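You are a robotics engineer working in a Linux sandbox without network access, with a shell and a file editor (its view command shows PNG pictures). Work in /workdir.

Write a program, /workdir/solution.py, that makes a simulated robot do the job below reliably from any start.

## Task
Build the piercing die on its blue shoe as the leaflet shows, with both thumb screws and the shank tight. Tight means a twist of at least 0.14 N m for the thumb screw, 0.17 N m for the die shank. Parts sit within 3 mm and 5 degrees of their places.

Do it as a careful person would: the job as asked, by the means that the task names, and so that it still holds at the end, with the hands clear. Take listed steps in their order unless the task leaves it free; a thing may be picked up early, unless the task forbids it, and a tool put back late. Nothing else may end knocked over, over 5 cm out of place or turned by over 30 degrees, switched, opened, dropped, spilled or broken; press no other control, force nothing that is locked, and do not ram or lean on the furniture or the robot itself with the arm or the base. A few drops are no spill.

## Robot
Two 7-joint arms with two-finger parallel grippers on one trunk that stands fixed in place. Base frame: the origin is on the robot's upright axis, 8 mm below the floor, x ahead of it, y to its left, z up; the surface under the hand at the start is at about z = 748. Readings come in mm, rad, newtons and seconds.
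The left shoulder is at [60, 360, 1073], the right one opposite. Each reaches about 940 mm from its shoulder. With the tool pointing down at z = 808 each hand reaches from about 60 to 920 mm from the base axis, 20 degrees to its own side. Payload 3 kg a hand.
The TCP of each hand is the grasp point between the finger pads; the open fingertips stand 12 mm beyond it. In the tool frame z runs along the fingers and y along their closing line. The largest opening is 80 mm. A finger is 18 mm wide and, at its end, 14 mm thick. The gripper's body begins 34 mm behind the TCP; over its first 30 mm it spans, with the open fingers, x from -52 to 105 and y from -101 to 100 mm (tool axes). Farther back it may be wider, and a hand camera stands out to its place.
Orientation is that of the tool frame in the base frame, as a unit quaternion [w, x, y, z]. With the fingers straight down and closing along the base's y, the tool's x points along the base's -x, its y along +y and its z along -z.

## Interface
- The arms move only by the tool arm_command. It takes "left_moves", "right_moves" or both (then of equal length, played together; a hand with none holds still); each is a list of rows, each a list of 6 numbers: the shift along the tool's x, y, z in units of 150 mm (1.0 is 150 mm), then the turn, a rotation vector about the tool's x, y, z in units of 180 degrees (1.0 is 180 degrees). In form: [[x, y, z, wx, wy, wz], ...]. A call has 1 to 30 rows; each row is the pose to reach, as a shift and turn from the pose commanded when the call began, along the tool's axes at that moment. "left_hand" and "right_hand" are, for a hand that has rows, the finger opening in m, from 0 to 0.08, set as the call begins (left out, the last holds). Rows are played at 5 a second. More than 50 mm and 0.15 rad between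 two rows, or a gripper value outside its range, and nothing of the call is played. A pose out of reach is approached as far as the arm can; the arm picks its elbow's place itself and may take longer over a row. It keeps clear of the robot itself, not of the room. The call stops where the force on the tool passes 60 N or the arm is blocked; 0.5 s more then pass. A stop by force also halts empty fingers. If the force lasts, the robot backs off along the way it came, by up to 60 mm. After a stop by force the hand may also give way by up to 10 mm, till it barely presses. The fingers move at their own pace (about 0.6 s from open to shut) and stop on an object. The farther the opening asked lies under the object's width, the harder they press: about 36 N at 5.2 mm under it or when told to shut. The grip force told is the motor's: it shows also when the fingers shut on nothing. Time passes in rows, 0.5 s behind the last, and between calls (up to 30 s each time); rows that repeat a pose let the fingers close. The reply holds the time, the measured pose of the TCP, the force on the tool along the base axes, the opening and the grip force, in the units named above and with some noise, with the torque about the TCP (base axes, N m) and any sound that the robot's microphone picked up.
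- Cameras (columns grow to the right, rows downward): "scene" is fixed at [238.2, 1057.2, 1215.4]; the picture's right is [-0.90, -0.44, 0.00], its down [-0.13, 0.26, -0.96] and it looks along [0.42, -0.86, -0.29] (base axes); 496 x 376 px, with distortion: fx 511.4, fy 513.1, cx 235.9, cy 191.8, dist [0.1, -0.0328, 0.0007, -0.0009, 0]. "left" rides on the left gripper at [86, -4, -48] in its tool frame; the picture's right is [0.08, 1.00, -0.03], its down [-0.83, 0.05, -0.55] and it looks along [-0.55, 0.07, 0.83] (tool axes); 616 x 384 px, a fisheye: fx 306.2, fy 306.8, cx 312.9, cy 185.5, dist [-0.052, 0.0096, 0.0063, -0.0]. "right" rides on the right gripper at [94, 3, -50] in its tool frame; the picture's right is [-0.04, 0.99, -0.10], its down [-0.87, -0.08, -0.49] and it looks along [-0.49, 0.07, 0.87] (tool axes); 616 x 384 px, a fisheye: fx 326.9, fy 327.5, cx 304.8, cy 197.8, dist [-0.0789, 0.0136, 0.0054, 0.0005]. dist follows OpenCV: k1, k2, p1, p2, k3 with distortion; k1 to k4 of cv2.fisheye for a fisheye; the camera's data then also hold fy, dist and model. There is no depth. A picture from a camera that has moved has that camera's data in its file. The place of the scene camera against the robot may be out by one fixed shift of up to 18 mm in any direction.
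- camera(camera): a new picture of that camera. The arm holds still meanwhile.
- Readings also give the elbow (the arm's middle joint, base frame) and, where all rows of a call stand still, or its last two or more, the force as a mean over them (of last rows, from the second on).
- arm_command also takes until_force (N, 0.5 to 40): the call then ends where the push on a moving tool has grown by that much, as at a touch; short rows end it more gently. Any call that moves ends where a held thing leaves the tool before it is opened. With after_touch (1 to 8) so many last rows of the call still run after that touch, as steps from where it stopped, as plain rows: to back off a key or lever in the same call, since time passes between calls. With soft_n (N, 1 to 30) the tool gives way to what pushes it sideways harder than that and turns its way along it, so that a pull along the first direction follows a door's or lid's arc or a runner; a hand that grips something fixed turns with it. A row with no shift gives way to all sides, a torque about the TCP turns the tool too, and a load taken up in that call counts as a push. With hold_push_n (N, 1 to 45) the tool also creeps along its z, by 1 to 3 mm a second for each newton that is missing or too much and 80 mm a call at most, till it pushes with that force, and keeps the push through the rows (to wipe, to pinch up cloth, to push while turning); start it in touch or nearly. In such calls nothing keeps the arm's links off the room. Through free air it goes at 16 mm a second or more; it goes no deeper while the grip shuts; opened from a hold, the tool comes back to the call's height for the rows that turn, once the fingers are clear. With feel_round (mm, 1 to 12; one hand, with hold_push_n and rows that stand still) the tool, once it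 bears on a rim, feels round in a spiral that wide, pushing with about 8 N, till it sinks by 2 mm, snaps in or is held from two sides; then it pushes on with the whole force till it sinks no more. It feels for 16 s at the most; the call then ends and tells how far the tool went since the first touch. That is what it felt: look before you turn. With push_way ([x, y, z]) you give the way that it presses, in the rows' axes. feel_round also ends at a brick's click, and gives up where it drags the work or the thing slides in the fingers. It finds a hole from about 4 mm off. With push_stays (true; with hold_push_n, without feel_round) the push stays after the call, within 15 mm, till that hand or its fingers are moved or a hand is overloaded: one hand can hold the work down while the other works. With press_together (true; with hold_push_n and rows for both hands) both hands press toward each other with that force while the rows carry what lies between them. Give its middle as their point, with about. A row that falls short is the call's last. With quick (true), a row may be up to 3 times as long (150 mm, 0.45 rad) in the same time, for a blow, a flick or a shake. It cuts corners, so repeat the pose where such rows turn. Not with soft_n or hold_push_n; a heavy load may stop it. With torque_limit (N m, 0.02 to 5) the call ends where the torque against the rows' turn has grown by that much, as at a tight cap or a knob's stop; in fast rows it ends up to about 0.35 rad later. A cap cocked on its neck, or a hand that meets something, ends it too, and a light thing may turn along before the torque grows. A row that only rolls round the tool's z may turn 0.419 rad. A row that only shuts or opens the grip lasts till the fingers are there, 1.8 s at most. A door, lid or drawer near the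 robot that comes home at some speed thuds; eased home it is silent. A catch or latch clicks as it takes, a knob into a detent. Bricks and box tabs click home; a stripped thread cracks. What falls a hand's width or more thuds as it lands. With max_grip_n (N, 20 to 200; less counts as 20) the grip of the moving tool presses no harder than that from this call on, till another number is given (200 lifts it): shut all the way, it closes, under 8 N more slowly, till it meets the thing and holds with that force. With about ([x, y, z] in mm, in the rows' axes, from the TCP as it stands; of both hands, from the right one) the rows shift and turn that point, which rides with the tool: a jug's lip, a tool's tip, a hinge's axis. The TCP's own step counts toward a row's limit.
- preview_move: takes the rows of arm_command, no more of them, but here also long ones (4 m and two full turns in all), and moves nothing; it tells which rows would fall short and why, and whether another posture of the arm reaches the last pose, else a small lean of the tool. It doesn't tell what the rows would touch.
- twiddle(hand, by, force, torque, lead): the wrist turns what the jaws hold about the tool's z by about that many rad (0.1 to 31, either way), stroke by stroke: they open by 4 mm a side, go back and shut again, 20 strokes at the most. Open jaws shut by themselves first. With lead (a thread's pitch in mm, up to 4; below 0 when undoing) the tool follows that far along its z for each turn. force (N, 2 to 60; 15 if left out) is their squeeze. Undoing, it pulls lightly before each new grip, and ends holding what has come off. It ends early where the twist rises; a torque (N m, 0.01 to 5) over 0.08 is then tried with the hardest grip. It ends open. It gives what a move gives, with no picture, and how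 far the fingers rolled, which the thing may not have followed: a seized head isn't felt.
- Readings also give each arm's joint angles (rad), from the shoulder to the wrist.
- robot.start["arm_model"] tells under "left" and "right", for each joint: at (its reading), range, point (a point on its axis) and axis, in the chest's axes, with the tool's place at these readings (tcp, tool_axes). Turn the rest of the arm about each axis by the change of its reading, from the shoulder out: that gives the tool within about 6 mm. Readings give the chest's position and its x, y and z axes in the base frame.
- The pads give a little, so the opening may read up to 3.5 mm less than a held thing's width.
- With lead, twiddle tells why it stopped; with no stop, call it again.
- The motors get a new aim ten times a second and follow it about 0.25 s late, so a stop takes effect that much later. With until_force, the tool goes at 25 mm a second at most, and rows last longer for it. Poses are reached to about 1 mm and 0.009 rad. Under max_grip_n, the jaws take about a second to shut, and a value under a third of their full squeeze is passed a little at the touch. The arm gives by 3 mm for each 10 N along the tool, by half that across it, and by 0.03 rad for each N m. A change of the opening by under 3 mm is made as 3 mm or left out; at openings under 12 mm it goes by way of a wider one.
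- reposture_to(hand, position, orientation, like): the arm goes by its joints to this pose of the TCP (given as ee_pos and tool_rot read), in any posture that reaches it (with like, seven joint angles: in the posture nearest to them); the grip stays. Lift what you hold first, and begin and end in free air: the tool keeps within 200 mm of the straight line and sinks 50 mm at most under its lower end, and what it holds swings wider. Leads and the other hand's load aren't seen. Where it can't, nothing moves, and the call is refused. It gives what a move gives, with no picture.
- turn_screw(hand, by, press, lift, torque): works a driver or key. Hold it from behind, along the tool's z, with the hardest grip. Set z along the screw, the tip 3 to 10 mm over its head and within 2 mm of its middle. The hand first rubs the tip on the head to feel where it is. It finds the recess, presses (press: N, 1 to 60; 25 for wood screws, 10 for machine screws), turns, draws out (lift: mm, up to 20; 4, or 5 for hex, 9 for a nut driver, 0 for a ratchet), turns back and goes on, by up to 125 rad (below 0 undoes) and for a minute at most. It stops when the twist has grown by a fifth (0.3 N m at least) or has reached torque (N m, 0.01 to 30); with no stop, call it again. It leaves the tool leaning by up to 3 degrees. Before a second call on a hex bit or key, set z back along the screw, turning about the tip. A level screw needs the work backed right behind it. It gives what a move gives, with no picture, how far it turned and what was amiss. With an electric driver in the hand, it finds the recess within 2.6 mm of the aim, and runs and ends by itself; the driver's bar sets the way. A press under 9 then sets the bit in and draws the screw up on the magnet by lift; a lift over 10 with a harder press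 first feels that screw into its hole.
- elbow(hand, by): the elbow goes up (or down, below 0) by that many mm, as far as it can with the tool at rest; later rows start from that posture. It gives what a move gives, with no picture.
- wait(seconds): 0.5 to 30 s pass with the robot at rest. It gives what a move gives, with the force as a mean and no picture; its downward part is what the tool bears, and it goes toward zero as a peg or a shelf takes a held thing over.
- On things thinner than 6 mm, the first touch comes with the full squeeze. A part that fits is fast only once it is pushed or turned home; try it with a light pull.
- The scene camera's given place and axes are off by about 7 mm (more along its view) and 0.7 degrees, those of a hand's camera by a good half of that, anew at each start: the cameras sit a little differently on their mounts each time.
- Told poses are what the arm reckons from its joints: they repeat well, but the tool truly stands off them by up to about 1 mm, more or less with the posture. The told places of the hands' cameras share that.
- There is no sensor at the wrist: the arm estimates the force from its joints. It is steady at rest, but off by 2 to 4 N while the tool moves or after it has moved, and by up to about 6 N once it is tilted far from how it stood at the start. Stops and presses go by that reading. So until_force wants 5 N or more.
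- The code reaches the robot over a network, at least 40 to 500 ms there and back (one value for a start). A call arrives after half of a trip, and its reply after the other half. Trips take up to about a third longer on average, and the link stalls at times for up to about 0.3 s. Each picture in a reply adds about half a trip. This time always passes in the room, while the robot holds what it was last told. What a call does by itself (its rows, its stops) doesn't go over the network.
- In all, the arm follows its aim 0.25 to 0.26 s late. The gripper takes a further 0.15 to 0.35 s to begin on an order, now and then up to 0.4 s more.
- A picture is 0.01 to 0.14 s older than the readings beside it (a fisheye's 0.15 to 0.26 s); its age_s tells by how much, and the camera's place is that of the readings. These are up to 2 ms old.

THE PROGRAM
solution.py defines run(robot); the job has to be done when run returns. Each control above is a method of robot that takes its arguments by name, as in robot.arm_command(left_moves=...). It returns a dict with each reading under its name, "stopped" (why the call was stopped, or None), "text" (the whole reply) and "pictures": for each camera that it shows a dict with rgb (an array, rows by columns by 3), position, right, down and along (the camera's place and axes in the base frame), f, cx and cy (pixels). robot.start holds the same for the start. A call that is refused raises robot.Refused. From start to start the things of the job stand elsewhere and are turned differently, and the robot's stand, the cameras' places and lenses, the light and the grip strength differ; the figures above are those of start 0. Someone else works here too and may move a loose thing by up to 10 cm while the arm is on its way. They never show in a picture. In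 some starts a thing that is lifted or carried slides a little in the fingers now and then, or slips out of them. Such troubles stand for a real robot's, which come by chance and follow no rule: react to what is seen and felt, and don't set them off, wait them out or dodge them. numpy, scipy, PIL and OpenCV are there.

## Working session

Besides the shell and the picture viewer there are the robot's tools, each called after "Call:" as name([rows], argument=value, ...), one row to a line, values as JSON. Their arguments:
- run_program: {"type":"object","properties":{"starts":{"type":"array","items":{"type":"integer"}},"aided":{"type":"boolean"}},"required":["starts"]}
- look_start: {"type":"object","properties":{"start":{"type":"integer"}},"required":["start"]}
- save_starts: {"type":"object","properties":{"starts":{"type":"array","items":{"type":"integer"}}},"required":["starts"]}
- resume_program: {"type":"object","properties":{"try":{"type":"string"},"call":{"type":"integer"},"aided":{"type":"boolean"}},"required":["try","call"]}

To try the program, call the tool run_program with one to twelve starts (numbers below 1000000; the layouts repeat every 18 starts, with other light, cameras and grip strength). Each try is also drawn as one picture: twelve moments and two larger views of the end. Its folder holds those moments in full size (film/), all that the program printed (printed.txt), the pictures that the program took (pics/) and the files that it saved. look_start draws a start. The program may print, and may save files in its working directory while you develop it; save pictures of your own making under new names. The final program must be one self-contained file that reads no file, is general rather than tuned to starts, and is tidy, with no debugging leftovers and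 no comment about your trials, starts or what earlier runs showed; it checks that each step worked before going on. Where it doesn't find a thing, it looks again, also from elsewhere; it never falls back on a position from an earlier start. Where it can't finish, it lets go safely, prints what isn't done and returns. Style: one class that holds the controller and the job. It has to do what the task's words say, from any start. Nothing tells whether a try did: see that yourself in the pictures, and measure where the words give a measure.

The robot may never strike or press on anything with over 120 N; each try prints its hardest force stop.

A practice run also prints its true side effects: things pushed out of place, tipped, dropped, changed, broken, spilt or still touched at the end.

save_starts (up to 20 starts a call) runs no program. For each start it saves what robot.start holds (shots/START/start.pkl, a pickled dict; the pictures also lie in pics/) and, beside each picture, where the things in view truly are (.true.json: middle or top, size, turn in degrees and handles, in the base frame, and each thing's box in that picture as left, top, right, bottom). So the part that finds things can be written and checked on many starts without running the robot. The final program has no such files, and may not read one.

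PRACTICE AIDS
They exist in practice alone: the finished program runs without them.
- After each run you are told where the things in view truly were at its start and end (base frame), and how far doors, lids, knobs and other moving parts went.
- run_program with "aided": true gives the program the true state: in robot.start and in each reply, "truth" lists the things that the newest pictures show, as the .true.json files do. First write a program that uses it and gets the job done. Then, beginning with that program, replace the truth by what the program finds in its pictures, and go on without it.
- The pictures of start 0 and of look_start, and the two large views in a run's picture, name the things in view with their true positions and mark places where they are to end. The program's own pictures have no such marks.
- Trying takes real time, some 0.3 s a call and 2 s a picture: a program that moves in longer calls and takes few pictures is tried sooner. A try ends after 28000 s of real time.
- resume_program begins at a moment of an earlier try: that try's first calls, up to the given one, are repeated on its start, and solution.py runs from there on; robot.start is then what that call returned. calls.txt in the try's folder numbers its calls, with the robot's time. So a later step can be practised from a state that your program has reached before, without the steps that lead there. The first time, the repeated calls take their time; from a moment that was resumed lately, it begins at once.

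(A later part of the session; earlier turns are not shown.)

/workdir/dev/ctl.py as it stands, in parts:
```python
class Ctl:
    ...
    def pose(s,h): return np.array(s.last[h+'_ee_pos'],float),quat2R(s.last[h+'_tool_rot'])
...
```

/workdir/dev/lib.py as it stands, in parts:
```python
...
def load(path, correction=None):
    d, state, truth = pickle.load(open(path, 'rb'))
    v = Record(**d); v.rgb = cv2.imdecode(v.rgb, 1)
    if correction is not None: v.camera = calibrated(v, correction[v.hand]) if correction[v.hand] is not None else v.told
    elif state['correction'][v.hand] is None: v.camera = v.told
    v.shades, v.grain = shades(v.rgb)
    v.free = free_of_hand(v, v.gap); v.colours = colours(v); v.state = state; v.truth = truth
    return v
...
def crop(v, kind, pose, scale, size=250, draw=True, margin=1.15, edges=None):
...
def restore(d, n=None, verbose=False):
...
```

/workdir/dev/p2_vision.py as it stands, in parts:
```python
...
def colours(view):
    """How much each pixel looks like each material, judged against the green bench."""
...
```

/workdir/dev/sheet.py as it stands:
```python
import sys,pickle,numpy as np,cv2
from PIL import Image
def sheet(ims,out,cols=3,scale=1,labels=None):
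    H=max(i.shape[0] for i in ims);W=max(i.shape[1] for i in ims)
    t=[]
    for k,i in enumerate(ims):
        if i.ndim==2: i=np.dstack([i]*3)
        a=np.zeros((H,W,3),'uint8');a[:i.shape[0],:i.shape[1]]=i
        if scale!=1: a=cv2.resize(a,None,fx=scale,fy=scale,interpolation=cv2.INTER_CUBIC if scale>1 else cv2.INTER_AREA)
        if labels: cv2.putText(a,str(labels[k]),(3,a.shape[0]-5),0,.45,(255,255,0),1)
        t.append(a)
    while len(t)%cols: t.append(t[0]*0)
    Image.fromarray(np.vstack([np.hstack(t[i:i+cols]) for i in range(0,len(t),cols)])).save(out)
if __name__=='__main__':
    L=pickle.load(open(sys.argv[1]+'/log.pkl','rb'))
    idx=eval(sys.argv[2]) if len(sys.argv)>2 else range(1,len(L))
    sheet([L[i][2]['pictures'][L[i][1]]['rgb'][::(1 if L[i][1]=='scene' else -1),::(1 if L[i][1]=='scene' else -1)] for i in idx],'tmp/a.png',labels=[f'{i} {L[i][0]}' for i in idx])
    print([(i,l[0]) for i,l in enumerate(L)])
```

```bash
cd /workdir; grep -aE "felt level|calibrated|SLID|site" runs/021*/log.txt | sed 's/runs.021_start//; s/log.txt://; s/np.float64//g; s/  */ /g' | cut -c1-190 | grep -v "calibrated.*[0-9]$" ; grep -a SEATED runs/021*/log.txt | sed 's/runs.021_start//; s/log.txt:.*SEATED//; s/np.float64//g' | awk '{printf "%s | ", $0} NR%4==0 {print ""}'
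```

```text
180/[73 t145 r126] felt level left 0.891 [ 0.49 -0.09 -0.87] 747.883
180/[73 t145 r126] calibrated left [-1.25 2.84 2.01] [-0. 0.14 -0.02] [828.3 -5.01 770.43] 0.966 747.257 [748.0, 748.0, 748.0, 748.0]
180/[83 t170 r143] felt level right 1.148 [ 0.37 0.21 -0.91] 748.406
180/[83 t170 r143] calibrated right [-1.1 -1.25 2.52] [-0.68 0.58 -0.05] [828.3 -4.71 771.43] 0.965 748.285 [748.0, 748.0, 748.0, 748.0]
180/[83 t170 r187] site shoe [-140. 0. 0.] 13.897 [688.3 -4.71 771.43]
180/[203 t446 r427] SLID shoe [-1.4 -3.29 -0. ] 1.832
180/[681 t1450 r1732] SLID shoe [2.16 0.48 0. ] 0.032
183/[76 t128 r111] felt level left 1.892 [ 0.49 -0.41 -0.77] 751.004
183/[76 t128 r111] calibrated left [ 1.55 0.47 -3.04] [-0.16 -0.07 -0.12] [ 797.98 -156.65 772.08] 0.946 749.383 [750.0, 750.0, 750.0, 750.0]
183/[84 t147 r124] felt level right -0.031 [ 0. 0. -1.] 749.352
183/[84 t147 r124] calibrated right [-0.53 -3.37 -3.35] [-0.13 -0.46 -0.36] [ 797.64 -155.36 772.09] 0.943 749.449 [750.0, 750.0, 750.0, 750.0]
183/[84 t147 r162] site shoe [-180. 50. 0.] 17.345 [ 617.64 -105.36 772.09]
183/[253 t447 r458] SLID shoe [ 0.27 -2.59 0. ] 8.649
183/[727 t1242 r1583] SLID shoe [ 1.07 -0.34 -0. ] -0.072
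187/[75 t128 r117] felt level left 0.209 [ 0.38 -0.32 -0.87] 732.328
187/[75 t128 r118] calibrated left [ 0.5 2.06 -3.11] [ 0.2 0.02 -0.25] [818.58 -19.59 755.11] 0.952 732.249 [733.0, 733.0, 733.0, 733.0]
187/[83 t147 r130] felt level right 0.799 [ 0.3 0.17 -0.94] 733.048
187/[83 t147 r130] calibrated right [ 1.72 1.25 -0.03] [ 0.59 -0.12 -0.02] [818.87 -19.86 755.86] 0.949 733.073 [733.0, 733.0, 733.0, 733.0]
187/[103 t190 r204] site shoe [-160. 0. 0.] 10.651 [658.87 -19.86 755.86]
187/[172 t310 r306] SLID shoe [-0.34 -1.06 0. ] 0.266
187/[626 t1125 r1471] SLID shoe [ 0.79 0.75 -0. ] -0.439
190/[75 t136 r118] felt level left -1.218 [ 0.38 -0.32 -0.87] 744.902
190/[75 t136 r118] calibrated left [-0.54 -2.31 -1.93] [-0.24 0.46 -0.32] [ 783.06 -136.48 769.35] 0.999 745.367 [745.0, 745.0, 745.0, 745.0]
190/[83 t156 r131] felt level right 0.088 [ 0. 0. -1.] 745.455
190/[83 t156 r131] calibrated right [ 0.81 -3.44 1.68] [-0.35 -0.04 -0.22] [ 783. -136.93 769.17] 1.000 745.169 [745.0, 745.0, 745.0, 745.0]
190/[83 t156 r162] site shoe [-110. 120. 0.] 11.370 [673. -16.93 769.17]
190/[152 t292 r301] SLID shoe [-6.34 -4.52 0. ] 2.292
190/[656 t1243 r1597] SLID shoe [ 0.72 -0.55 0. ] -0.220
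192/[73 t122 r111] felt level left -0.626 [ 0.66 -0.38 -0.64] 733.314
192/[73 t122 r111] calibrated left [ 6.94 1.39 12.26] [ 0.07 -0.16 0.41] [ 734.19 -206.51 757.13] 0.979 733.624 [733.0, 733.0, 733.0, 733.0]
192/[82 t145 r125] felt level right -0.319 [ 0. 0. -1.] 733.305
192/[82 t145 r125] calibrated right [1.42 5.17 1.47] [ 0.74 -0.06 -0.54] [ 733.82 -206.62 758.54] 0.980 735.024 [733.0, 733.0, 733.0, 733.0]
192/[82 t145 r152] site shoe [-110. 80. 0.] 11.336 [ 623.82 -126.62 758.54]
192/[103 t196 r214] site die plate [ 0. 40. 0.] 3.535 [ 564.25 -180.41 750.83]
192/[143 t259 r276] SLID die plate [-2.71 4.17 0. ] -0.099
192/[145 t262 r278] site shoe [-110. 90. 0.] 11.135 [ 623.82 -116.62 758.54]
192/[241 t438 r442] SLID shoe [3.41 1.07 0. ] 0.030
192/[684 t1290 r1574] SLID shoe [ 0.22 8.33 -0. ] -0.248
193/[75 t143 r126] felt level left 0.486 [ 0.66 -0.24 -0.71] 747.021
193/[75 t143 r126] calibrated left [ 0.24 -2.03 4.37] [-0.14 -0.02 0.09] [ 784.61 -169.5 769.15] 0.930 746.824 [747.0, 747.0, 747.0, 747.0]
193/[85 t168 r142] felt level right 1.087 [ 0. 0. -1.] 747.911
193/[85 t168 r142] calibrated right [-4.62 -0.79 1.22] [0.09 0.2 0.27] [ 784.97 -169.86 770. ] 0.928 747.722 [747.0, 747.0, 747.0, 747.0]
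193/[85 t168 r173] site shoe [-170. 30. 0.] 15.794 [ 614.97 -139.86 770. ]
193/[122 t261 r280] site shoe [-170. 30. 0.] 13.294 [ 614.97 -139.86 770. ]
193/[218 t458 r462] SLID shoe [ 3.18 -3.53 -0. ] 0.230
193/[687 t1389 r1685] SLID shoe [ 0.3 -0.8 -0. ] 0.060
195/[73 t120 r110] felt level left 0.173 [ 0. 0. -1.] 743.323
195/[73 t120 r111] calibrated left [ 2.5 -0.23 -0.34] [-0.07 0.33 -0.36] [797.97 129.93 765.63] 0.932 743.258 [743.0, 743.0, 743.0, 743.0]
195/[82 t140 r124] felt level right 1.391 [ 0.49 0.41 -0.77] 744.649
195/[82 t140 r124] calibrated right [ 0.98 -5.23 3.9 ] [ 0.07 -0.48 -0.03] [797.87 131. 766.76] 0.931 744.405 [743.0, 743.0, 743.0, 743.0]
195/[82 t140 r140] site shoe [-90. -80. 0.] 10.379 [707.87 51. 766.76]
195/[159 t302 r304] SLID shoe [-4.52 -3.17 0. ] -10.825
195/[590 t1068 r1420] SLID shoe [ 0.47 -0.63 0. ] 0.148
197/[74 t158 r132] felt level left 0.018 [ 0.43 -0.25 -0.87] 744.653
197/[74 t158 r133] calibrated left [ 3.93 -0.36 -7.67] [ 0.12 0.1 -0.15] [806.62 -59.94 767.68] 0.960 744.649 [744.0, 744.0, 744.0, 744.0]
197/[82 t181 r147] felt level right -0.203 [ 0.15 0.09 -0.98] 744.446
197/[82 t181 r147] calibrated right [1.18 1.14 2.09] [ 0.08 0.38 -0.36] [806.58 -60.2 767.35] 0.959 744.325 [744.0, 744.0, 744.0, 744.0]
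197/[102 t233 r226] site shoe [-170. -10. 0.] 9.398 [636.58 -70.2 767.35]
197/[206 t448 r402] SLID shoe [-10.13 -2.68 0. ] -0.257
197/[714 t1558 r1794] SLID shoe [ 2.44 1.18 -0. ] -0.066
180/ dowel 0.864 0.420 0.453 [(0.3)] | 180/ dowel 0.839 -0.626 -0.581 [(0.0)] | 180/ die plate 1.000 0.159 0.541 [(-0.8)] | 180/ button 0.854 -0.879 8.243 [(-0.4)] | 
180/ button 0.771 7.972 7.572 [(7.2)] | 180/ stop pin 0.819 0.394 0.023 [(0.2)] | 180/ stripper 0.884 0.154 0.732 [(-0.3)] | 180/ screw 0.760 4.574 4.950 [(5.0)] | 
183/ dowel 0.947 0.031 -0.455 [(0.7)] | 183/ dowel 0.759 0.328 -0.219 [(0.6)] | 183/ die plate 1.000 0.390 -0.198 [(-0.2)] | 183/ button 0.883 -0.089 7.997 [(0.3)] | 
183/ button 0.862 -0.269 6.438 [(-0.4)] | 183/ stop pin 0.811 0.013 0.541 [(-0.1)] | 183/ stripper 0.910 0.349 0.772 [(0.4)] | 183/ screw 0.727 4.596 4.890 [] | 
187/ dowel 0.914 0.502 0.137 [(-0.4)] | 187/ dowel 0.821 -0.205 -1.142 [(-0.2)] | 187/ die plate 0.974 -0.344 0.241 [(-0.2)] | 187/ button 0.869 0.058 7.710 [(0.2)] | 
187/ button 0.845 9.894 9.988 [(9.3)] | 187/ stop pin 0.859 -0.065 0.413 [(-0.3)] | 187/ stripper 0.862 0.445 0.008 [(-0.1)] | 187/ screw 0.796 5.377 4.625 [(4.6)] | 
190/ dowel 0.898 0.906 0.579 [(-0.1)] | 190/ dowel 0.754 0.264 1.530 [(-0.4)] | 190/ die plate 1.000 0.106 -0.013 [(-0.1)] | 190/ button 0.887 0.589 10.038 [(-0.1)] | 
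190/ button 0.942 8.279 7.663 [(8.7)] | 190/ stop pin 0.871 -0.282 -0.213 [(-0.2)] | 190/ stripper 1.000 -0.181 0.715 [(-0.0)] | 190/ screw 0.823 5.558 5.993 [(5.1)] | 
192/ dowel 0.821 0.012 0.272 [(-0.8)] | 192/ dowel 0.857 0.217 0.065 [(-0.7)] | 192/ die plate 0.894 -0.568 0.019 [(-2.9)] | 192/ button 0.912 7.743 6.872 [(6.9)] | 
192/ button 0.750 7.359 7.858 [(6.2)] | 192/ stop pin 0.871 -0.648 -0.581 [(-1.0)] | 192/ stripper 0.739 -0.695 -0.507 [(-2.1)] | 192/ screw 0.737 4.883 5.037 [(5.1)] | 
193/ dowel 0.915 0.278 0.563 [(-0.1)] | 193/ dowel 0.810 0.338 -0.523 [(-0.3)] | 193/ die plate 1.000 -0.272 -0.092 [(-0.8)] | 193/ button 0.841 8.801 9.154 [(9.5)] | 
193/ button 0.797 -0.448 6.456 [(-0.7)] | 193/ stop pin 0.886 -0.081 -0.171 [(-1.1)] | 193/ stripper 0.941 0.105 0.091 [(-1.3)] | 193/ screw 0.842 5.131 5.392 [(4.1)] | 
195/ dowel 0.947 -0.343 -1.202 [(-0.7)] | 195/ dowel 0.948 0.404 -0.327 [(0.1)] | 195/ die plate 1.000 -0.197 0.037 [(-1.5)] | 195/ button 0.771 7.539 9.224 [(8.3)] | 
195/ button 0.838 6.009 5.220 [(6.1)] | 195/ stop pin 0.890 0.608 0.131 [(-0.0)] | 195/ stripper 0.950 0.462 0.037 [(-1.0)] | 195/ screw 0.740 5.465 5.303 [] | 
197/ dowel 0.895 -0.302 -0.214 [(-0.3)] | 197/ dowel 0.951 2.179 1.943 [(2.5)] | 197/ die plate 1.000 0.033 0.213 [(0.1)] | 197/ button 0.824 7.374 7.624 [(6.8)] | 
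197/ button 0.733 0.077 7.858 [(0.5)] | 197/ stop pin 0.845 -0.232 -0.029 [(-0.4)] | 197/ stripper 0.809 -0.307 0.583 [(-0.2)] | 197/ screw 0.840 4.981 5.298 [] | 
```

```bash
cd /workdir; grep -n "torques" dev/p9*.py; cat dev/p2*.py; sed -n '1,140p' dev/p3*.py; awk '{n=substr($1,2)+0; if(n>=329&&n<=349) print}' runs/021_start197/log.txt | grep -a "cand\|found" | cut -c1-150; grep -a "found button" runs/021_start197/log.txt | cut -c1-150
```

```text
116:        torques = iter(TIGHT[seat.kind] * (1.05 + 0.6 ** np.arange(1, 11)))     # weak fingers slip at the higher ones
118:                    and self.turn_head(hand, seat, by=0.5, force=60, torque=next(torques)) for _ in range(10))

# ---------------------------------------------------------------------------- pictures

def project(view, points, camera=None):
    """Pixels of base frame points in a hand camera's fisheye picture."""
    camera = view.camera if camera is None else camera
    return to_pixels(view, (np.asarray(points, float) - camera[:3, 3]) @ camera[:3, :3])


def to_pixels(view, local):
    radius = np.hypot(local[..., 0], local[..., 1]) + 1e-9
    angle = np.arctan2(radius, local[..., 2])
    bent = angle * np.polyval([*view.dist[::-1], 1], np.minimum(angle, 1.3) ** 2)
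    return local[..., :2] * (bent / radius)[..., None] * view.focal + view.centre


def sample(image, pixels):
    pixels = pixels.astype(np.float32)
    return cv2.remap(image, pixels[..., 0], pixels[..., 1], cv2.INTER_LINEAR)


def blank_out(mask, pixels, margin):
    hull = cv2.convexHull(np.clip(pixels, -2000, 2000).round().astype(np.int32))
    cv2.fillConvexPoly(mask, hull, 0)
    cv2.polylines(mask, [hull], True, 0, 2 * margin + 1)


def shades(rgb):
    """Brightness and two colour differences for finding edges, and their usual slope from grain."""
    r, g, b = np.moveaxis(np.sqrt(rgb.astype(np.float32) + 4), 2, 0)
    image = cv2.GaussianBlur(np.dstack([(r + g + b) / 3, 2 * (r - g), 1.5 * (b - g)]), (0, 0), 0.85)
    return image, np.median(norm(np.gradient(image[60:-60, 100:-100], axis=1)))


def make_view(picture, hand, tool, gap, correction=None):
    """A picture with its lens, its told pose and a mask of what the hand leaves free."""
    axes = np.array([picture['right'], picture['down'], picture['along']], float).T
    told = frame(Rotation.from_matrix(axes).as_matrix(), picture['position'])
    view = Record(hand=hand, tool=tool, gap=gap, told=told, camera=told, rgb=picture['rgb'],
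                  dist=np.array(picture['dist']), focal=np.array([picture['f'], picture['fy']]),
                  centre=np.array([picture['cx'], picture['cy']]))
    if correction is not None:
        view.camera = calibrated(view, correction)
    view.free = free_of_hand(view, gap)
    view.shades, view.grain = shades(view.rgb)
    view.colours = colours(view)
    return view


def free_of_hand(view, gap):
    """A mask of the lens's circle less the fingers at an opening."""
    rows, columns = np.indices(view.rgb.shape[:2])
    mask = (np.hypot(columns - view.centre[0], rows - view.centre[1]) < 308).astype(np.float32)
    for box in hand_boxes(gap)[:7]:
        corners = lattice(*(np.linspace(*side, 5) for side in box))
        blank_out(mask, project(view, placed(view.tool, corners)), 16 if view.camera is view.told else 4)
    return mask


def tones(view):
    """Red against green, blue against green and brightness, all as logarithms."""
    log = np.log(cv2.GaussianBlur(view.rgb.astype(np.float32), (0, 0), 0.8) + 8)
    return np.dstack([log[..., 0] - log[..., 1], log[..., 2] - log[..., 1], log[..., 1]])


def bench_tone(tone, free):
    """The commonest greenish tone in a picture."""
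    values = tone[::4, ::4][free[::4, ::4] > 0]
    values = values[values[:, 2] > 3.7]
    greenness = values[:, 0] + values[:, 1]
    green = (greenness < -0.12) & (np.abs(values[:, 0] - values[:, 1]) < 0.38)
    middle = np.median(values[green] if green.sum() > 50 else values, axis=0)
    for _ in range(4):
        weight = np.exp(-norm(values[:, :2] - middle[:2]) ** 2 / 0.005) + 1e-12
        middle = weight @ values / weight.sum()
    return middle


def colours(view):
    """How much each pixel looks like each material, judged against the green bench."""
    tone = tones(view)
    r, b, light = np.moveaxis(tone - bench_tone(tone, view.free).astype(np.float32), 2, 0)
    red = ramp(r, 0.65, 0.85)
    yellow = ramp(-b, 0.33, 0.55) * ramp(r, 0.1, 0.2) * (1 - red)
    plain = 1 - ramp(np.abs(r - b), 0.2, 0.32)
    grey = ramp(r + b, 0.1, 0.22) * plain
    bench = (1 - ramp(np.hypot(r, b), 0.08, 0.17)) * ramp(light, -1, -0.7)
    local = light - cv2.blur(light * bench, (61, 61)) / (cv2.blur(bench, (61, 61)) + 1e-3)
    return {'bench': bench, 'red': red, 'yellow': yellow,
            'blue': ramp(b - r, 0.2, 0.32), 'grey': grey, 'light': light,
            'wood': ramp(r, 0.2, 0.3) * ramp(r - b, 0.25, 0.4) * (1 - ramp(-b, 0.5, 0.7)) * (1 - red),
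            'steel': np.maximum(grey, plain * ramp(np.abs(local), 0.2, 0.4)),
            'black': ramp(-light, 0.35, 0.7) * ramp(r + b, 0, 0.15),
            'paper': grey * ramp(light, 0, 0.25)}


# ---------------------------------------------------------------------------- finding things

def resting_tilts(kind):
    """How a part can rest: upright, on its side and, where its ends differ, on its head."""
    shape = SHAPES[kind]
    return [0, np.pi / 2, np.pi][:1 if not shape.round else 2 if len(shape.steps) == 1 else 3]


def steady_tilts(kind):
    """How a part is best put down: slender and top-heavy ones on their side."""
    return [0] if not SHAPES[kind].round else [0, np.pi / 2] if kind in ('button', 'spring', 'stop pin') else [np.pi / 2]


def tipped_tilt(kind):
    """The tilt of a lying part whose thin end has sunk to the ground."""
    (_, neck, radius, _), *stem = SHAPES[kind].steps
    return np.pi / 2 - min((np.arctan2(radius - r, neck - end) for _, end, r, _ in stem), default=0)


def resting_pose(kind, tilt, scale, x, y, level, yaw):
    """The pose of a thing at rest with its middle over (x, y); lying, its top points to yaw."""
    rot = spin(yaw) @ rotation([0, tilt, 0])
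    pose = frame(rot, (x, y, 0) + rot[:, 2] * SHAPES[kind].length * scale / 2)
    return shifted(pose, (level - placed(pose, np.vstack(solids(kind, scale)))[:, 2].min()) * UP)


def stencil(kind, tilt, scale, ground='bench'):
    """A thing seen from above: groups of (material, heights, points about its middle)."""
    if kind == 'leaflet':
        xs = np.linspace(-1, 1, 24) * (LEAFLET_HALF_WIDTH - 10)
        ends = np.array([-1, 1]) * (LEAFLET_HALF_WIDTH + 20)
        return [('paper', (6,), lattice(xs, [6 * LEAFLET_SLOPE])),
                ('paper', (70,), lattice(xs, [70 * LEAFLET_SLOPE])),
                ('around ' + ground, (0,), np.vstack([lattice(xs, [-6]), lattice(ends, [0, 3, 6])]))]
    shape = SHAPES[kind]
    top = shape.length * scale
    if not shape.round:
        x, y = shape.size[:2] * scale / 2
        return [(shape.colour, (top,), rim(x - 4, y - 4, x / 6)),
                ('around ' + ground, (0, top), rim(x + 5, y + 5, x / 6)),
                ('hole', (top,), np.vstack([circle(max(r - 3.5, 0), 4) + (u, v, 0)
                                            for u, v, r in shape.holes * scale]))]
    radius = shape.radius * scale
    steps = [(a * scale, b * scale, r * scale, colour) for a, b, r, colour in shape.steps]
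    if tilt != np.pi / 2:
        _, end, r, colour = steps[0]
        return [(colour, (2, -end - 2) if tilt else (top - 2, top + end + 2), circle(0.7 * r, 12)),
                ('around ' + ground, (0, top), circle(radius + 4, 16))]
    groups = [(colour, (radius,), lattice(top / 2 + span(a - 2, b + 2, 4), np.array([-1, 0, 1]) * max(r - 4, 0) * 0.7))
              for a, b, r, colour in steps if a - b > 7]
    around = [lattice(top / 2 + span(a - 3, b + 3, 5), (-r - 5, r + 5)) for a, b, r, _ in steps]
    around.append(lattice((-top / 2 - 6, top / 2 + 6), (-3, 0, 3)))
    return groups + [('around ' + ground, (radius,), np.vstack(around))]


def plan_view(views, low, high, level, cell=2.):
    """The pictures merged into maps of a level patch; layer() gives the map of one material."""
    grid = np.stack(np.meshgrid(np.arange(low[0], high[0], cell), np.arange(low[1], high[1], cell),
                                [level], indexing='ij'), -1)[:, :, 0]
    coarse = cv2.resize(grid, (grid.shape[1] // 3, grid.shape[0] // 3))
    layers = {}

    def one_view(view, material, height):
        points = coarse + UP * height
        ray = view.camera[:3, 3] - points
        pixels, weight = (cv2.resize(values.astype(np.float32), grid.shape[1::-1]) for values in
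                          (project(view, points), unit(ray)[..., 2] ** 3 * 300 / norm(ray)))
        weight = weight * sample(view.free, pixels)
        if material != 'hole':
            return sample(view.colours[material], pixels), weight
        brush = np.ones((int(20 / cell) | 1,) * 2)
        dip = cv2.morphologyEx(sample(view.colours['light'], pixels), cv2.MORPH_BLACKHAT, brush)
        return ramp(dip, 0.08, 0.35), weight

    def layer(material, heights):
        """A thing's own material shows at all of its heights, that around it at one at least."""
        key = material, tuple(np.round(heights))
        if key not in layers:
            merge, unseen = (np.max, 0.6) if material.startswith('around') else (np.min, 0.2)
            total, weights = 0.01 * unseen, 0.01
            for view in views:
                values, weight = zip(*(one_view(view, material.split()[-1], h) for h in heights))
                total, weights = total + np.min(weight, 0) * merge(values, 0), weights + np.min(weight, 0)
            layers[key] = total / weights
        return layers[key]

    return Record(layer=layer, grid=grid, cell=cell)


def matches(plan, groups, yaws, count, allowed=True):
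    """The best places (score, x, y, yaw) for a stencil among the allowed cells of a plan."""
    maps = [plan.layer(material, heights) for material, heights, _ in groups]
    extent = max(norm(points).max() for _, _, points in groups)
    stride = 2 if extent > 150 else 1
    near = int(norm(groups[0][2]).min() / plan.cell) + 2
    likely = (cv2.dilate(maps[0], np.ones((2 * near + 1,) * 2)) > 0.35) & allowed
    cells = np.argwhere(likely[::stride, ::stride]) * stride
    pad = int(extent / plan.cell) + 2
    steps = (maps[0].shape[1] + 2 * pad, 1)
    maps = [np.pad(values, pad, constant_values=0.2).ravel() for values in maps]
    index = (cells + pad) @ steps
    best, best_yaw = np.zeros(len(cells)), np.zeros(len(cells))
    for yaw in yaws:
        alive, score = np.arange(len(cells)), np.ones(len(cells))
        for i, (values, (material, _, points)) in enumerate(zip(maps, groups)):
            offsets = np.round((points @ spin(yaw).T)[:, :2] / plan.cell).astype(int) @ steps
            share = sum(values[index[alive] + offset] for offset in offsets) / len(offsets)
            score = score * share ** (2 if material.startswith('around') else 0.6 if i else 1)
            alive, score = alive[score > 0.06], score[score > 0.06]
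        better = score > best[alive]
        best[alive[better]], best_yaw[alive[better]] = score[better], yaw
    found = []
    while len(found) < count and best.max(initial=0) > 0:
        i = best.argmax()
        found.append((best[i], *plan.grid[tuple(cells[i])][:2], best_yaw[i]))
        best[norm(cells - cells[i]) * plan.cell < max(12, extent / 2)] = 0
    return found

# ---------------------------------------------------------------------------- measuring things

def solids(kind, scale):
    """Corner points of each convex piece of a thing, in its own frame."""
    shape = SHAPES[kind]
    if not shape.round:
        x, y = shape.size[:2] / 2
        return [np.vstack([rim(x, y, 12), rim(x, y, 12, -shape.length)]) * scale]
    return [np.vstack([circle(r, 16, a), circle(r, 16, b)]) * scale for a, b, r, _ in shape.steps]


def slab_outline(shape):
    """Points on a slab's holes and upper edges, their outward directions and their group."""
    points, outward = [], []
    for x, y, r in shape.holes:
        ring = circle(1, int(14 + 2 * r))
        points.append(ring * r + (x, y, 0))
        outward.append(-ring)
    on_holes = sum(map(len, points))
    x, y = shape.size[:2] / 2
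    for s in (-1, 1):
        for edge, way in ((lattice(span(4 - x, x - 4, 5), [s * y]), (0, s, 0)),
                          (lattice([s * x], span(4 - y, y - 4, 4)), (s, 0, 0))):
            points.append(edge)
            outward.append(np.tile(way, (len(edge), 1)))
    points, outward = np.vstack(points), np.vstack(outward)
    return points, np.cross(UP, outward), outward, (np.arange(len(points)) >= on_holes).astype(int)


def turned_outline(shape, eye):
    """The same for a round part, seen from eye in its own frame."""
    pieces = []
    toward = unit(eye * (1, 1, 0))

    def ring(radius, z, side=None):
        ways = circle(1, int(20 + 2 * radius))
        pieces.extend((way * radius + UP * z, np.cross(UP, way), way) for way in ways
                      if side is None or side * (way @ toward - radius / (norm(eye[:2]) + 1e-6)) > 0)

    for i, (a, b, r, _) in enumerate(shape.steps):
        grazing = r / (norm(eye[:2]) + 1e-6)
        for s in (-1, 1) if grazing < 0.5 else ():
            way = toward * grazing + s * np.cross(UP, toward) * np.sqrt(1 - grazing ** 2)
            pieces += [(way * r + UP * z, UP, way) for z in span(a - 1, b + 1, 2)]
        for z, sign, j in ((a, 1, i - 1), (b, -1, i + 1)):
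            beyond = shape.steps[j][2] if 0 <= j < len(shape.steps) else 0
            faces_eye, chamfer = sign * (eye[2] - z) > 0, min(shape.chamfer, r / 5)
            if faces_eye and not beyond:
                ring(r - chamfer, z, 1)
                ring(r - 0.1 * chamfer, z - 0.7 * sign * chamfer, -1)
                if shape.bore:
                    ring(shape.bore, z)
            elif beyond < r:
                ring(r - 0.4 * chamfer, z - 0.4 * sign * chamfer, -1 if faces_eye else 1)
            elif beyond == r and sign > 0:
                ring(r, z, 1)
    points, tangent, outward = map(np.array, zip(*pieces))
    rays = points[:, None] + unit(eye - points)[:, None] * np.arange(2, 45.)[:, None]
    covered = np.zeros(len(points), bool)
    for a, b, r, _ in shape.steps:
        covered |= ((rays[..., 2] < a - 0.7) & (rays[..., 2] > b + 0.7) & (norm(rays[..., :2]) < r - 0.7)).any(1)
    return points[~covered], tangent[~covered], outward[~covered], np.ones((~covered).sum(), int)


def find_edges(view, free, kind, pose, scale, window, floor):
    """Looks across a thing's expected outline, within window mm, for its edges in the picture."""
    shape = SHAPES[kind]
    eye = placed(np.linalg.inv(pose), view.camera[:3, 3]) / scale
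    points, tangent, outward, group = turned_outline(shape, eye) if shape.round else slab_outline(shape)
    pixels, ahead, beside = (project(view, placed(pose, p * scale))
                             for p in (points, points + 0.1 * tangent, points + 0.1 * outward))
    along = unit(ahead - pixels)
    across = along[:, ::-1] * (1, -1)
    across *= np.sign(np.sum(across * (beside - pixels), 1))[:, None]
    width = max(2., window * view.focal[0] / (norm(eye) * scale))
    steps = np.arange(-np.ceil(width) - 4, np.ceil(width) + 4.1, 0.5)
    line = pixels[:, None] + across[:, None] * steps[:, None]
    slope = np.gradient(np.mean([sample(view.shades, line + t * along[:, None]) for t in (-1, 0, 1)], 0), 0.5, axis=1)
    strength = norm(slope) / view.grain
    strength[group == 0] *= np.where(slope[group == 0, :, 0] < 0, 1, 0.3)
    peaks = (strength >= np.roll(strength, 1, 1)) & (strength >= np.roll(strength, -1, 1))
    merit = strength * peaks * np.exp(-(steps / width) ** 2) * (np.abs(steps) <= width + 1)
    best, rows = np.clip(merit.argmax(1), 2, len(steps) - 3), np.arange(len(points))
    low, top, high = (strength[rows, best + i] for i in (-2, 0, 2))
    offset = steps[best] + np.clip(0.5 * (high - low) / np.maximum(2 * top - low - high, 1e-6), -0.5, 0.5)
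    seen = sample(free, line[:, np.abs(steps) <= 3]).min(1) > 0.99
    seen &= placed(pose, points * scale)[:, 2] > floor
    weight = ramp(top * (merit.max(1) > 0), 1, 5)
    return Record(view=view, points=points[seen], across=across[seen], group=group[seen],
                  pixels=(pixels + across * offset[:, None])[seen], weight=weight[seen],
                  share=seen.mean())


def edge_errors(edges, pose, scale, bloom, camera=None):
    """How far each edge lies off the outline, in pixels; blur widens each group by its bloom."""
    expected = project(edges.view, placed(pose, edges.points * scale), camera)
    return np.sum((edges.pixels - expected) * edges.across, 1) - bloom[edges.group]


def fit(views, masks, kind, pose, scale, axes, spread, windows=(4, 2, 1, 0.5), floor=0.):
    """Fits a thing's outline, as far as it lies above floor, to pictures.

    spread says how far it may move along and turn about the three axes of the pose axes, and
    how far its scale may change. The result's support is the share of the outline that was found.
    """
    spread = np.r_[spread, 0.4, 0.4]
    loose = spread > 0

    def unpack(x):
        values = np.zeros(9)
        values[loose] = x * spread[loose]
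        motion = axes @ frame(rotation(values[3:6]), values[:3]) @ np.linalg.inv(axes)
        return motion @ pose, scale + values[6], values[7:]

    def errors(x):
        return np.concatenate([edge_errors(edges, *unpack(x)) for edges in found])

    def misfit(x, softness):
        """Stray edges count for little, and all those of one picture for no more than 16."""
        error = errors(x) * weight / softness
        trust = softness * np.sqrt(16 * len(views) / max(len(error), 20))
        return np.r_[trust * np.sign(error) * np.sqrt(np.log1p(error ** 2)), x]

    x = np.zeros(loose.sum())
    for window in windows:
        found = [find_edges(view, mask, kind, *unpack(x)[:2], window, floor) for view, mask in zip(views, masks)]
        weight = np.concatenate([edges.weight for edges in found])
        x = least_squares(misfit, x, args=[max(window, 0.6)], ftol=1e-4).x
    hits = (np.abs(errors(x)) < 1.2) & (weight > 0.4)
    by_view = np.split(hits, np.cumsum([len(edges.weight) for edges in found])[:-1])
    return Record(pose=unpack(x)[0], scale=unpack(x)[1], edges=found, support=hits.sum() / max(len(hits), 20),
                  supports=[(some.sum() + 3) / (len(some) + 6) for some in by_view])


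def surrounded(view, kind, pose, scale, ground):
    """The share of ground in a line that runs round a thing in a picture."""
    inner, outer = np.ones_like(view.free), np.ones_like(view.free)
    for solid in solids(kind, scale):
        for mask, margin in ((inner, 3), (outer, 6)):
[329 t698 r644] cand button 2 0.333 0.292 590.981 177.930 0.988 1.000 0.033
[329 t698 r644] cand button 2 0.073 0.098 601.481 171.930 0.799 1.000 0.000
[337 t710 r653] cand button 0 0.225 0.941 592.481 179.430 0.987 1.000 0.581
[337 t710 r653] cand button 0 0.115 0.000 622.481 263.430 0.908 0.000 0.000
[337 t710 r653] cand button 2 0.330 0.359 593.981 180.930 0.989 1.000 0.087
[337 t710 r653] cand button 2 0.159 0.000 629.981 273.930 0.956 0.000 0.000
[337 t710 r653] found button 0.581 [592.17 179.79 759.8 ] 1.000
[349 t732 r671] cand button 0 0.146 0.848 593.169 177.787 0.992 1.000 0.444
[349 t732 r671] cand button 2 0.329 0.249 593.169 179.287 0.988 1.000 0.000
[349 t732 r671] found button 0.444 [592.03 179.88 759.85] 1.000
[102 t233 r226] found button 0.571 [591.48 179.93 759.75] 1.000
[102 t233 r226] found button 0.452 [594.01 147.59 759.73] 1.000
[337 t710 r653] found button 0.581 [592.17 179.79 759.8 ] 1.000
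[349 t732 r671] found button 0.444 [592.03 179.88 759.85] 1.000
[389 t814 r767] found button 0.514 [594.23 147.54 759.63] 1.000
```

```bash
cd /workdir; sed -n '140,270p' dev/p3*.py; cat dev/lib.py; cat tmp/t13.py; cat tmp/t11.py; ls runs/021_start197/v | tr '\n' ' ' | cut -c1-1500
```

```text
        for mask, margin in ((inner, 3), (outer, 6)):
            blank_out(mask, project(view, placed(pose, solid)), margin)
    line = (inner - outer) * view.free
    return ((line * view.colours[ground]).sum() + 5) / (line.sum() + 10)


def calibrated(view, correction):
    return view.told @ frame(rotation(correction[3:6]), correction[:3])


def adjust_camera(sightings, pose, scale, rise=15.):
    """The error of a camera's mount that best explains the shoe's edges in several pictures."""
    spread = np.array([4, 4, 6, 0.007, 0.007, 0.007, 15, 15, rise, 0.1, 0.05, 0.4, 0.4])

    def unpack(x):
        v = x * spread
        return v[:6], frame(spin(v[9]) @ pose[:3, :3], pose[:3, 3] + v[6:9]), scale + v[10], v[11:]

    def errors(x):
        correction, *shoe = unpack(x)
        return np.concatenate([edge_errors(edges, *shoe, calibrated(edges.view, correction)) * edges.weight
                               for edges in sightings] + [0.5 * x])

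    return unpack(least_squares(errors, np.zeros(len(spread)), loss='soft_l1', f_scale=0.6).x)[:3]


# ---------------------------------------------------------------------------- reach and room

FULL_STRETCH = 714.             # the farthest that a wrist is sent from its shoulder
PICK_OPENING = 10.              # how much wider than a part the fingers come down on it
RELEASE_OPENING = 8.
GRIPS_PER_SLANT = 8
SHOVE_SKEW = 0.25               # how far askew a slab follows a push on its side


def prisms(kind, pose, scale):
    """A thing as upright prisms: rows of x, y, yaw, half length, half width, rounding and top."""
    if kind == 'leaflet':
        return [(*placed(pose, (0, LEAFLET_SLOPE * (z - 20) + 60, 0))[:2], heading(pose[:3, 0]),
                 LEAFLET_HALF_WIDTH + 15, 60, 0, pose[2, 3] + z) for z in range(20, 320, 30)]
    shape = SHAPES[kind]
    if not shape.round:
        top = placed(pose, solids(kind, scale)[0])[:, 2].max()
        return [(*pose[:2, 3], heading(pose[:3, 0]), *shape.size[:2] * scale / 2, 0, top)]
    rows, tilt = [], norm(pose[:2, 2])
    for a, b, r, _ in shape.steps:
        ends, r = placed(pose, np.outer((a, b), UP) * scale), r * scale
        half = norm(ends[0, :2] - ends[1, :2]) / 2
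        body = (half, r, 0) if tilt > 0.7 else (half, 0, r)
        rows.append((*ends.mean(0)[:2], heading(pose[:3, 2]), *body, ends[:, 2].max() + r * tilt))
    return rows


def plan_distance(points, obstacles):
    """Distance, seen from above, of each point from each prism; below zero inside it."""
    x, y, yaw, half_x, half_y, rounding, _ = np.asarray(obstacles).T
    dx, dy = points[..., 0, None] - x, points[..., 1, None] - y
    u = np.abs(dx * np.cos(yaw) + dy * np.sin(yaw)) - half_x
    v = np.abs(dy * np.cos(yaw) - dx * np.sin(yaw)) - half_y
    return np.hypot(np.maximum(u, 0), np.maximum(v, 0)) + np.minimum(np.maximum(u, v), 0) - rounding


@cache
def hand_points(gap):
    """Points on the underside of the hand, in the tool frame."""
    points = []
    for i, (x, y, z) in enumerate(hand_boxes(gap)):
        step = 5 if i < 6 else 11
        points.append(lattice(span(*x, step), span(*y, step), z[1:]))
        points.append(lattice(x, span(*y, 2 * step), span(*z, 2 * step)[:-1]))
    return np.vstack(points)


def grip_width(kind, scale):
    shape = SHAPES[kind]
    return scale * (2 * shape.radius if shape.round else shape.size[1])


@cache
def side_grips(kind, scale):
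    """Ways to hold a part by its sides: poses of the tool in its frame, how poor each is, and its slant."""
    shape = SHAPES[kind]
    if shape.round:
        slants, asides = np.arange(-150, 151, 7.5), np.arange(-12, 13, 1.5)
        depths = np.r_[np.arange(-9, 12, 1.5), np.arange(12, shape.length / 2, 8)]
        thick = min(b for _, b, r, _ in shape.steps if r == shape.radius)
        flank = lattice([0], [0], np.arange(thick + 0.25, 0, 0.5)) * scale
    else:
        slants, asides = np.arange(-45, 46, 7.5), np.array([-40, -20, 0, 20, 40])
        depths = np.arange(-9, shape.length - 10, 0.5)
        flank = lattice(np.arange(0.5, shape.size[0]) - shape.size[0] / 2, [0], -np.arange(0.5, shape.length)) * scale
    table = lattice(np.radians(slants), asides, depths)
    tools = frame(rotation(np.outer(table[:, 0], (0, -1, 0))) @ DOWN, table[:, [1, 0, 2]] * (1, 0, -1))

    def in_tool(points):
        return (points - tools[:, None, :3, 3]) @ tools[:, :3, :3]

    x, _, z = np.moveaxis(in_tool(flank), 2, 0)
    edge = np.minimum(9 - np.abs(x), np.minimum(FINGERTIP - z, z + 7))
    contact = ramp(edge, -0.5, 1.5).sum(1) * (0.5 if shape.round else 0.07) + 1e-6
    slant, aside, depth = np.abs(table.T)
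    costs = 8 / contact + 0.7 * np.sqrt(slant) + slant ** 2 + 0.03 * aside + 0.005 * depth
    usable = (contact > 3) & (in_tool(np.vstack(solids(kind, scale)))[..., 2].min(1) > -30)
    return Record(width=grip_width(kind, scale), tools=tools[usable], costs=costs[usable], slants=table[usable, 0])


def end_grips(kind, scale):
    """The same for holding a lying round part by its two ends."""
    length = SHAPES[kind].length * scale
    axis = np.array([(0, 0, 3), (0, 0, 6), (0, 0, 9.5), (3, 0, 6), (-3, 0, 6), (5, 0, 8), (-5, 0, 8)])
    tools = frame(rotation([np.pi / 2, 0, 0]), -length / 2 * UP) @ frame(pos=-axis)
    return Record(width=length, tools=tools, costs=1.3 + 0.05 * norm(axis), slants=np.zeros(len(axis)))


def grips(kind, scale):
    by_ends = SHAPES[kind].round and SHAPES[kind].length < 60
    return [side_grips(kind, scale)] + ([end_grips(kind, scale)] if by_ends else [])


def symmetries(kind):
    """The turns about its axis that leave a part as it is."""
    return frame(spin(np.radians(np.arange(0, 360, 10 if SHAPES[kind].round else 180))))
import sys, glob, pickle, os, json
import numpy as np, cv2
from types import SimpleNamespace as Record
np.set_printoptions(precision=2, suppress=True, linewidth=200)
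src = ''.join(open(f).read() for f in sorted(glob.glob('/workdir/dev/p[1-9]*.py')))
exec(src, globals())
sys.path.insert(0, '/workdir/dev')
from sheet import sheet
def load(path, correction=None):
    d, state, truth = pickle.load(open(path, 'rb'))
    v = Record(**d); v.rgb = cv2.imdecode(v.rgb, 1)
    if correction is not None: v.camera = calibrated(v, correction[v.hand]) if correction[v.hand] is not None else v.told
    elif state['correction'][v.hand] is None: v.camera = v.told
    v.shades, v.grain = shades(v.rgb)
    v.free = free_of_hand(v, v.gap); v.colours = colours(v); v.state = state; v.truth = truth
    return v
def load_run(d, final=True):
    files = sorted(glob.glob(d + '/v/*.pkl'))
    st = pickle.load(open(files[-1], 'rb'))[1]
    return [load(f, st['correction'] if final else None) for f in files], Record(**st)
def ortho(v, pose, hx, hy, res=0.4):
    xs = np.arange(-hx, hx, res); ys = np.arange(hy, -hy, -res)
    g = np.stack(list(np.meshgrid(xs, ys)) + [np.zeros((len(ys), len(xs)))], -1)
    return sample(v.rgb, project(v, g @ pose[:3, :3].T + pose[:3, 3]))
NAMES = {'dowel pin': 'dowel', 'guide post': 'post', 'die plate': 'die plate', 'die button': 'button', 'stripper plate': 'stripper',
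         'lift spring': 'spring', 'punch plate': 'punch plate', 'headed punch': 'punch', 'top plate': 'top plate', 'stop pin': 'stop pin', 'thumb screw': 'screw', 'die shank': 'shank'}
import collections; NAMES = collections.defaultdict(lambda: 'other', NAMES)
def truths(views):
    out = {}
    for v in views:
        t = v.truth
        if isinstance(t, dict): t = t.get('things', t)
        for x in t or []:
            out[(x['name'], tuple(np.round(np.array(x['centre'][:2]) / 6)))] = x
    res = []
    for x in out.values():
        if not any(y['name'] == x['name'] and norm(np.array(y['centre']) - x['centre']) < 4 for y in res): res.append(x)
    return res
def crop(v, kind, pose, scale, size=250, draw=True, margin=1.15, edges=None):
    shape = SHAPES[kind]
    eye = placed(np.linalg.inv(pose), v.camera[:3, 3]) / scale
    pts = (turned_outline(shape, eye) if shape.round else slab_outline(shape))[0]
    px = project(v, placed(pose, pts * scale))
    c = (px.max(0) + px.min(0)) / 2; z = size / (max(np.ptp(px, axis=0)) * margin + 12)
    M = np.array([[z, 0, size / 2 - z * c[0]], [0, z, size / 2 - z * c[1]]])
    rgb = (255 * (v.rgb / 255.) ** 0.7 * (0.75 + 0.25 * v.free[..., None])).astype('uint8')
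    im = cv2.warpAffine(rgb, M, (size, size), flags=cv2.INTER_CUBIC)
    if draw:
        for p in px * z + M[:, 2]: cv2.circle(im, tuple((p * 16).round().astype(int)), 12, (255, 0, 255), -1, cv2.LINE_AA, 4)
    if edges is not None:
        for p in edges.pixels * z + M[:, 2]: cv2.circle(im, tuple((p * 16).round().astype(int)), 10, (0, 255, 255), -1, cv2.LINE_AA, 4)
    return im
def closes(d):
    out = {}
    for l in open(d + '/log.txt'):
        if ' close ' in l:
            n, i = map(int, l.split()[-2:]); out.setdefault(i, []).append(load(f'{d}/v/{n:04d}.pkl'))
    return out
def restore(d, n=None, verbose=False):
    files = sorted(glob.glob(f'{d}/c/*.pkl'))
    f = (files[0] if files else sorted(glob.glob(d + '/v/*.pkl'))[-1]) if n is None else f'{d}/v/{n:04d}.pkl' if os.path.exists(f'{d}/v/{n:04d}.pkl') else f'{d}/c/{n:04d}.pkl'
    state = pickle.load(open(f, 'rb'))[1]
    for p in state['parts']:
        for k, x in dict(ground='bench', missed=False, slot=None, width=None).items(): vars(p).setdefault(k, x)
    b = DieBuilder.__new__(DieBuilder); vars(b).update(state); b.note = print if verbose else (lambda *a: None)
    b.latest = {}
    for f in sorted(glob.glob(d + '/v/*.pkl'))[:5:4]:
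        v = load(f, b.correction); b.latest[v.hand] = v
    return b
def hand_truth(d):
    """per held picture: truth centre minus believed centre (tool axes), truth tilt minus believed tilt"""
    out = []
    for f in sorted(glob.glob(d + '/v/*.pkl')):
        v, st, T = pickle.load(open(f, 'rb')); part = st['held'][v['hand']]
        if part is None or not T: continue
        pose = v['tool'] @ part.grip; c = placed(pose, (0, 0, -SHAPES[part.kind].length * st['scale'] / 2))
        t = min(T, key=lambda t: norm(t['centre'] - c))
        if norm(t['centre'] - c) < 25: out.append((v['n'], part.kind, (t['centre'] - c) @ v['tool'][:3, :3], t['tilt'] - np.degrees(np.arccos(pose[2, 2].clip(-1, 1)))))
    return out
def draw_map(b, extra=(), lo=(430, -620), hi=(1060, 620), z=0.8):
    im = np.full((int((hi[0] - lo[0]) * z), int((hi[1] - lo[1]) * z), 3), 255, np.uint8)
    px = lambda p: np.c_[(hi[1] - p[:, 1]) * z, (hi[0] - p[:, 0]) * z].round().astype(np.int32)
    cv2.polylines(im, [px(b.bench)], True, (0, 160, 0))
    for t in b.things:
        if t.pose is None: continue
        for x, y, yaw, hx, hy, r, top in prisms(t.kind, t.pose, b.scale)[:1 if t.kind == 'leaflet' else 9]:
            ring = (rim(hx, hy, 30)[:, None] + circle(r, 12)).reshape(-1, 3)
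            cv2.polylines(im, [cv2.convexHull(px(placed(frame(spin(yaw), (x, y, 0)), ring)))], True, (0, 0, 0), 1, cv2.LINE_AA)
        if t.kind not in ('dowel', 'punch'): cv2.putText(im, t.kind[:7], tuple(px(t.pose[None, :3, 3])[0] + (10, 0)), 0, 0.35, (200, 0, 0), 1, cv2.LINE_AA)
    for h in HANDS: cv2.circle(im, tuple(px(b.shoulder[h][None])[0]), int(755 * z), (150, 150, 255))
    for p in extra: cv2.polylines(im, [px(p)], True, (0, 0, 255))
    return im
exec(open('/workdir/dev/lib.py').read())
d=sys.argv[1]; fs=sorted(glob.glob(d+'/v/*.pkl'))
vs=[load(f) for f in fs[8:26]]
b=restore(d,vs[0].n); b.note=lambda *a: print(*[round(x,3) if isinstance(x,float) else x for x in a[1:]],end=' | ')
for hand in ('right','left'):
    it=iter([v for v in vs if v.hand==hand])
    def look(h,*a,**k):
        v=next(it); v.camera=v.told if b.correction[h] is None else calibrated(v,b.correction[h]); return v
    b.look=look; b.calibrate(hand); print()
exec(open('/workdir/dev/lib.py').read())
import time,resource
for d in sys.argv[1:]:
    fs=sorted(glob.glob(d+'/v/*.pkl')); cs=sorted(glob.glob(d+'/c/*.pkl'))
    b=restore(d); t0=time.time()
    views=[load(f,b.correction) for f in fs[:8]]
    T=truths(views+[Record(truth=pickle.load(open(f,'rb'))[2]) for f in fs[8:20]])
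    log=[]; b.note=lambda *a: log.append(a)
    for p in b.parts:
        if p.kind not in('post','dowel','punch'): p.pose=None
    doubt=b.find_parts(views,WORK_AREA,b.level,b.parts,spare=3,sure=0.33)
    def err(kind,pose):
        c=placed(pose,(0,0,-SHAPES[kind].length*b.scale/2)); return min([norm(t['centre']-c) for t in T if NAMES[t['name']]==kind]+[999])
    bad=[(p.kind,None if p.pose is None else (round(err(p.kind,p.pose)),p.pose[:3,3].round())) for p in b.parts if p.pose is None or err(p.kind,p.pose)>5]
    print(d[-12:],round(time.time()-t0),'low',[(a[1],round(float(a[2]),2)) for a in log if a[0]=='found' and a[2]<0.45],'BAD',bad,[(c.kind,round(float(c.merit),2),round(err(c.kind,c.pose))) for c in doubt if any(c.kind==k for k,_ in bad)][:3],resource.getrusage(0).ru_maxrss//1000,flush=True)
0005.pkl 0008.pkl 0011.pkl 0014.pkl 0019.pkl 0022.pkl 0025.pkl 0028.pkl 0031.pkl 0035.pkl 0038.pkl 0041.pkl 0044.pkl 0047.pkl 0051.pkl 0054.pkl 0058.pkl 0061.pkl 0064.pkl 0067.pkl 0087.pkl 0090.pkl 0093.pkl 0096.pkl 0099.pkl 0102.pkl 0105.pkl 0108.pkl 0111.pkl 0126.pkl 0129.pkl 0132.pkl 0147.pkl 0150.pkl 0161.pkl 0164.pkl 0175.pkl 0178.pkl 0189.pkl 0192.pkl 0203.pkl 0206.pkl 0210.pkl 0213.pkl 0216.pkl 0219.pkl 0222.pkl 0230.pkl 0236.pkl 0239.pkl 0242.pkl 0245.pkl 0248.pkl 0251.pkl 0263.pkl 0271.pkl 0285.pkl 0288.pkl 0291.pkl 0294.pkl 0297.pkl 0306.pkl 0317.pkl 0320.pkl 0323.pkl 0326.pkl 0329.pkl 0334.pkl 0337.pkl 0340.pkl 0343.pkl 0346.pkl 0349.pkl 0352.pkl 0360.pkl 0367.pkl 0380.pkl 0383.pkl 0386.pkl 0389.pkl 0392.pkl 0402.pkl 0412.pkl 0424.pkl 0427.pkl 0430.pkl 0433.pkl 0436.pkl 0445.pkl 0451.pkl 0454.pkl 0457.pkl 0460.pkl 0463.pkl 0466.pkl 0474.pkl 0481.pkl 0484.pkl 0487.pkl 0490.pkl 0506.pkl 0509.pkl 0512.pkl 0515.pkl 0518.pkl 0526.pkl 0536.pkl 0540.pkl 0543.pkl 0550.pkl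 0553.pkl 0556.pkl 0578.pkl 0603.pkl 0627.pkl 0649.pkl 0656.pkl 0659.pkl 0663.pkl 0666.pkl 0677.pkl 0680.pkl 0683.pkl 0686.pkl 0697.pkl 0700.pkl 0711.pkl 0714.pkl 
```

```bash
cd /workdir; cat > tmp/t20.py <<'E'
exec(open('/workdir/dev/lib.py').read())
d='runs/021_start197'; b=restore(d,349)
p=[p for p in b.parts if p.kind=='button' and p.pose is not None and abs(p.pose[1,3]-180)<3][0]
ims=[]
for n in (326,329,346,349):
    v=load(f'{d}/v/{n:04d}.pkl'); a=crop(v,'button',p.pose,b.scale,250,False,5)
    v.rgb=np.uint8(255*np.dstack([v.colours['yellow'],v.colours['bench'],v.colours['steel']])); ims.append(np.vstack([a,crop(v,'button',p.pose,b.scale,250,False,5)]))
cv2.imwrite('tmp/a.png',np.hstack(ims)[...,::-1])
E
python tmp/t20.py
```

```text
(no output)
```

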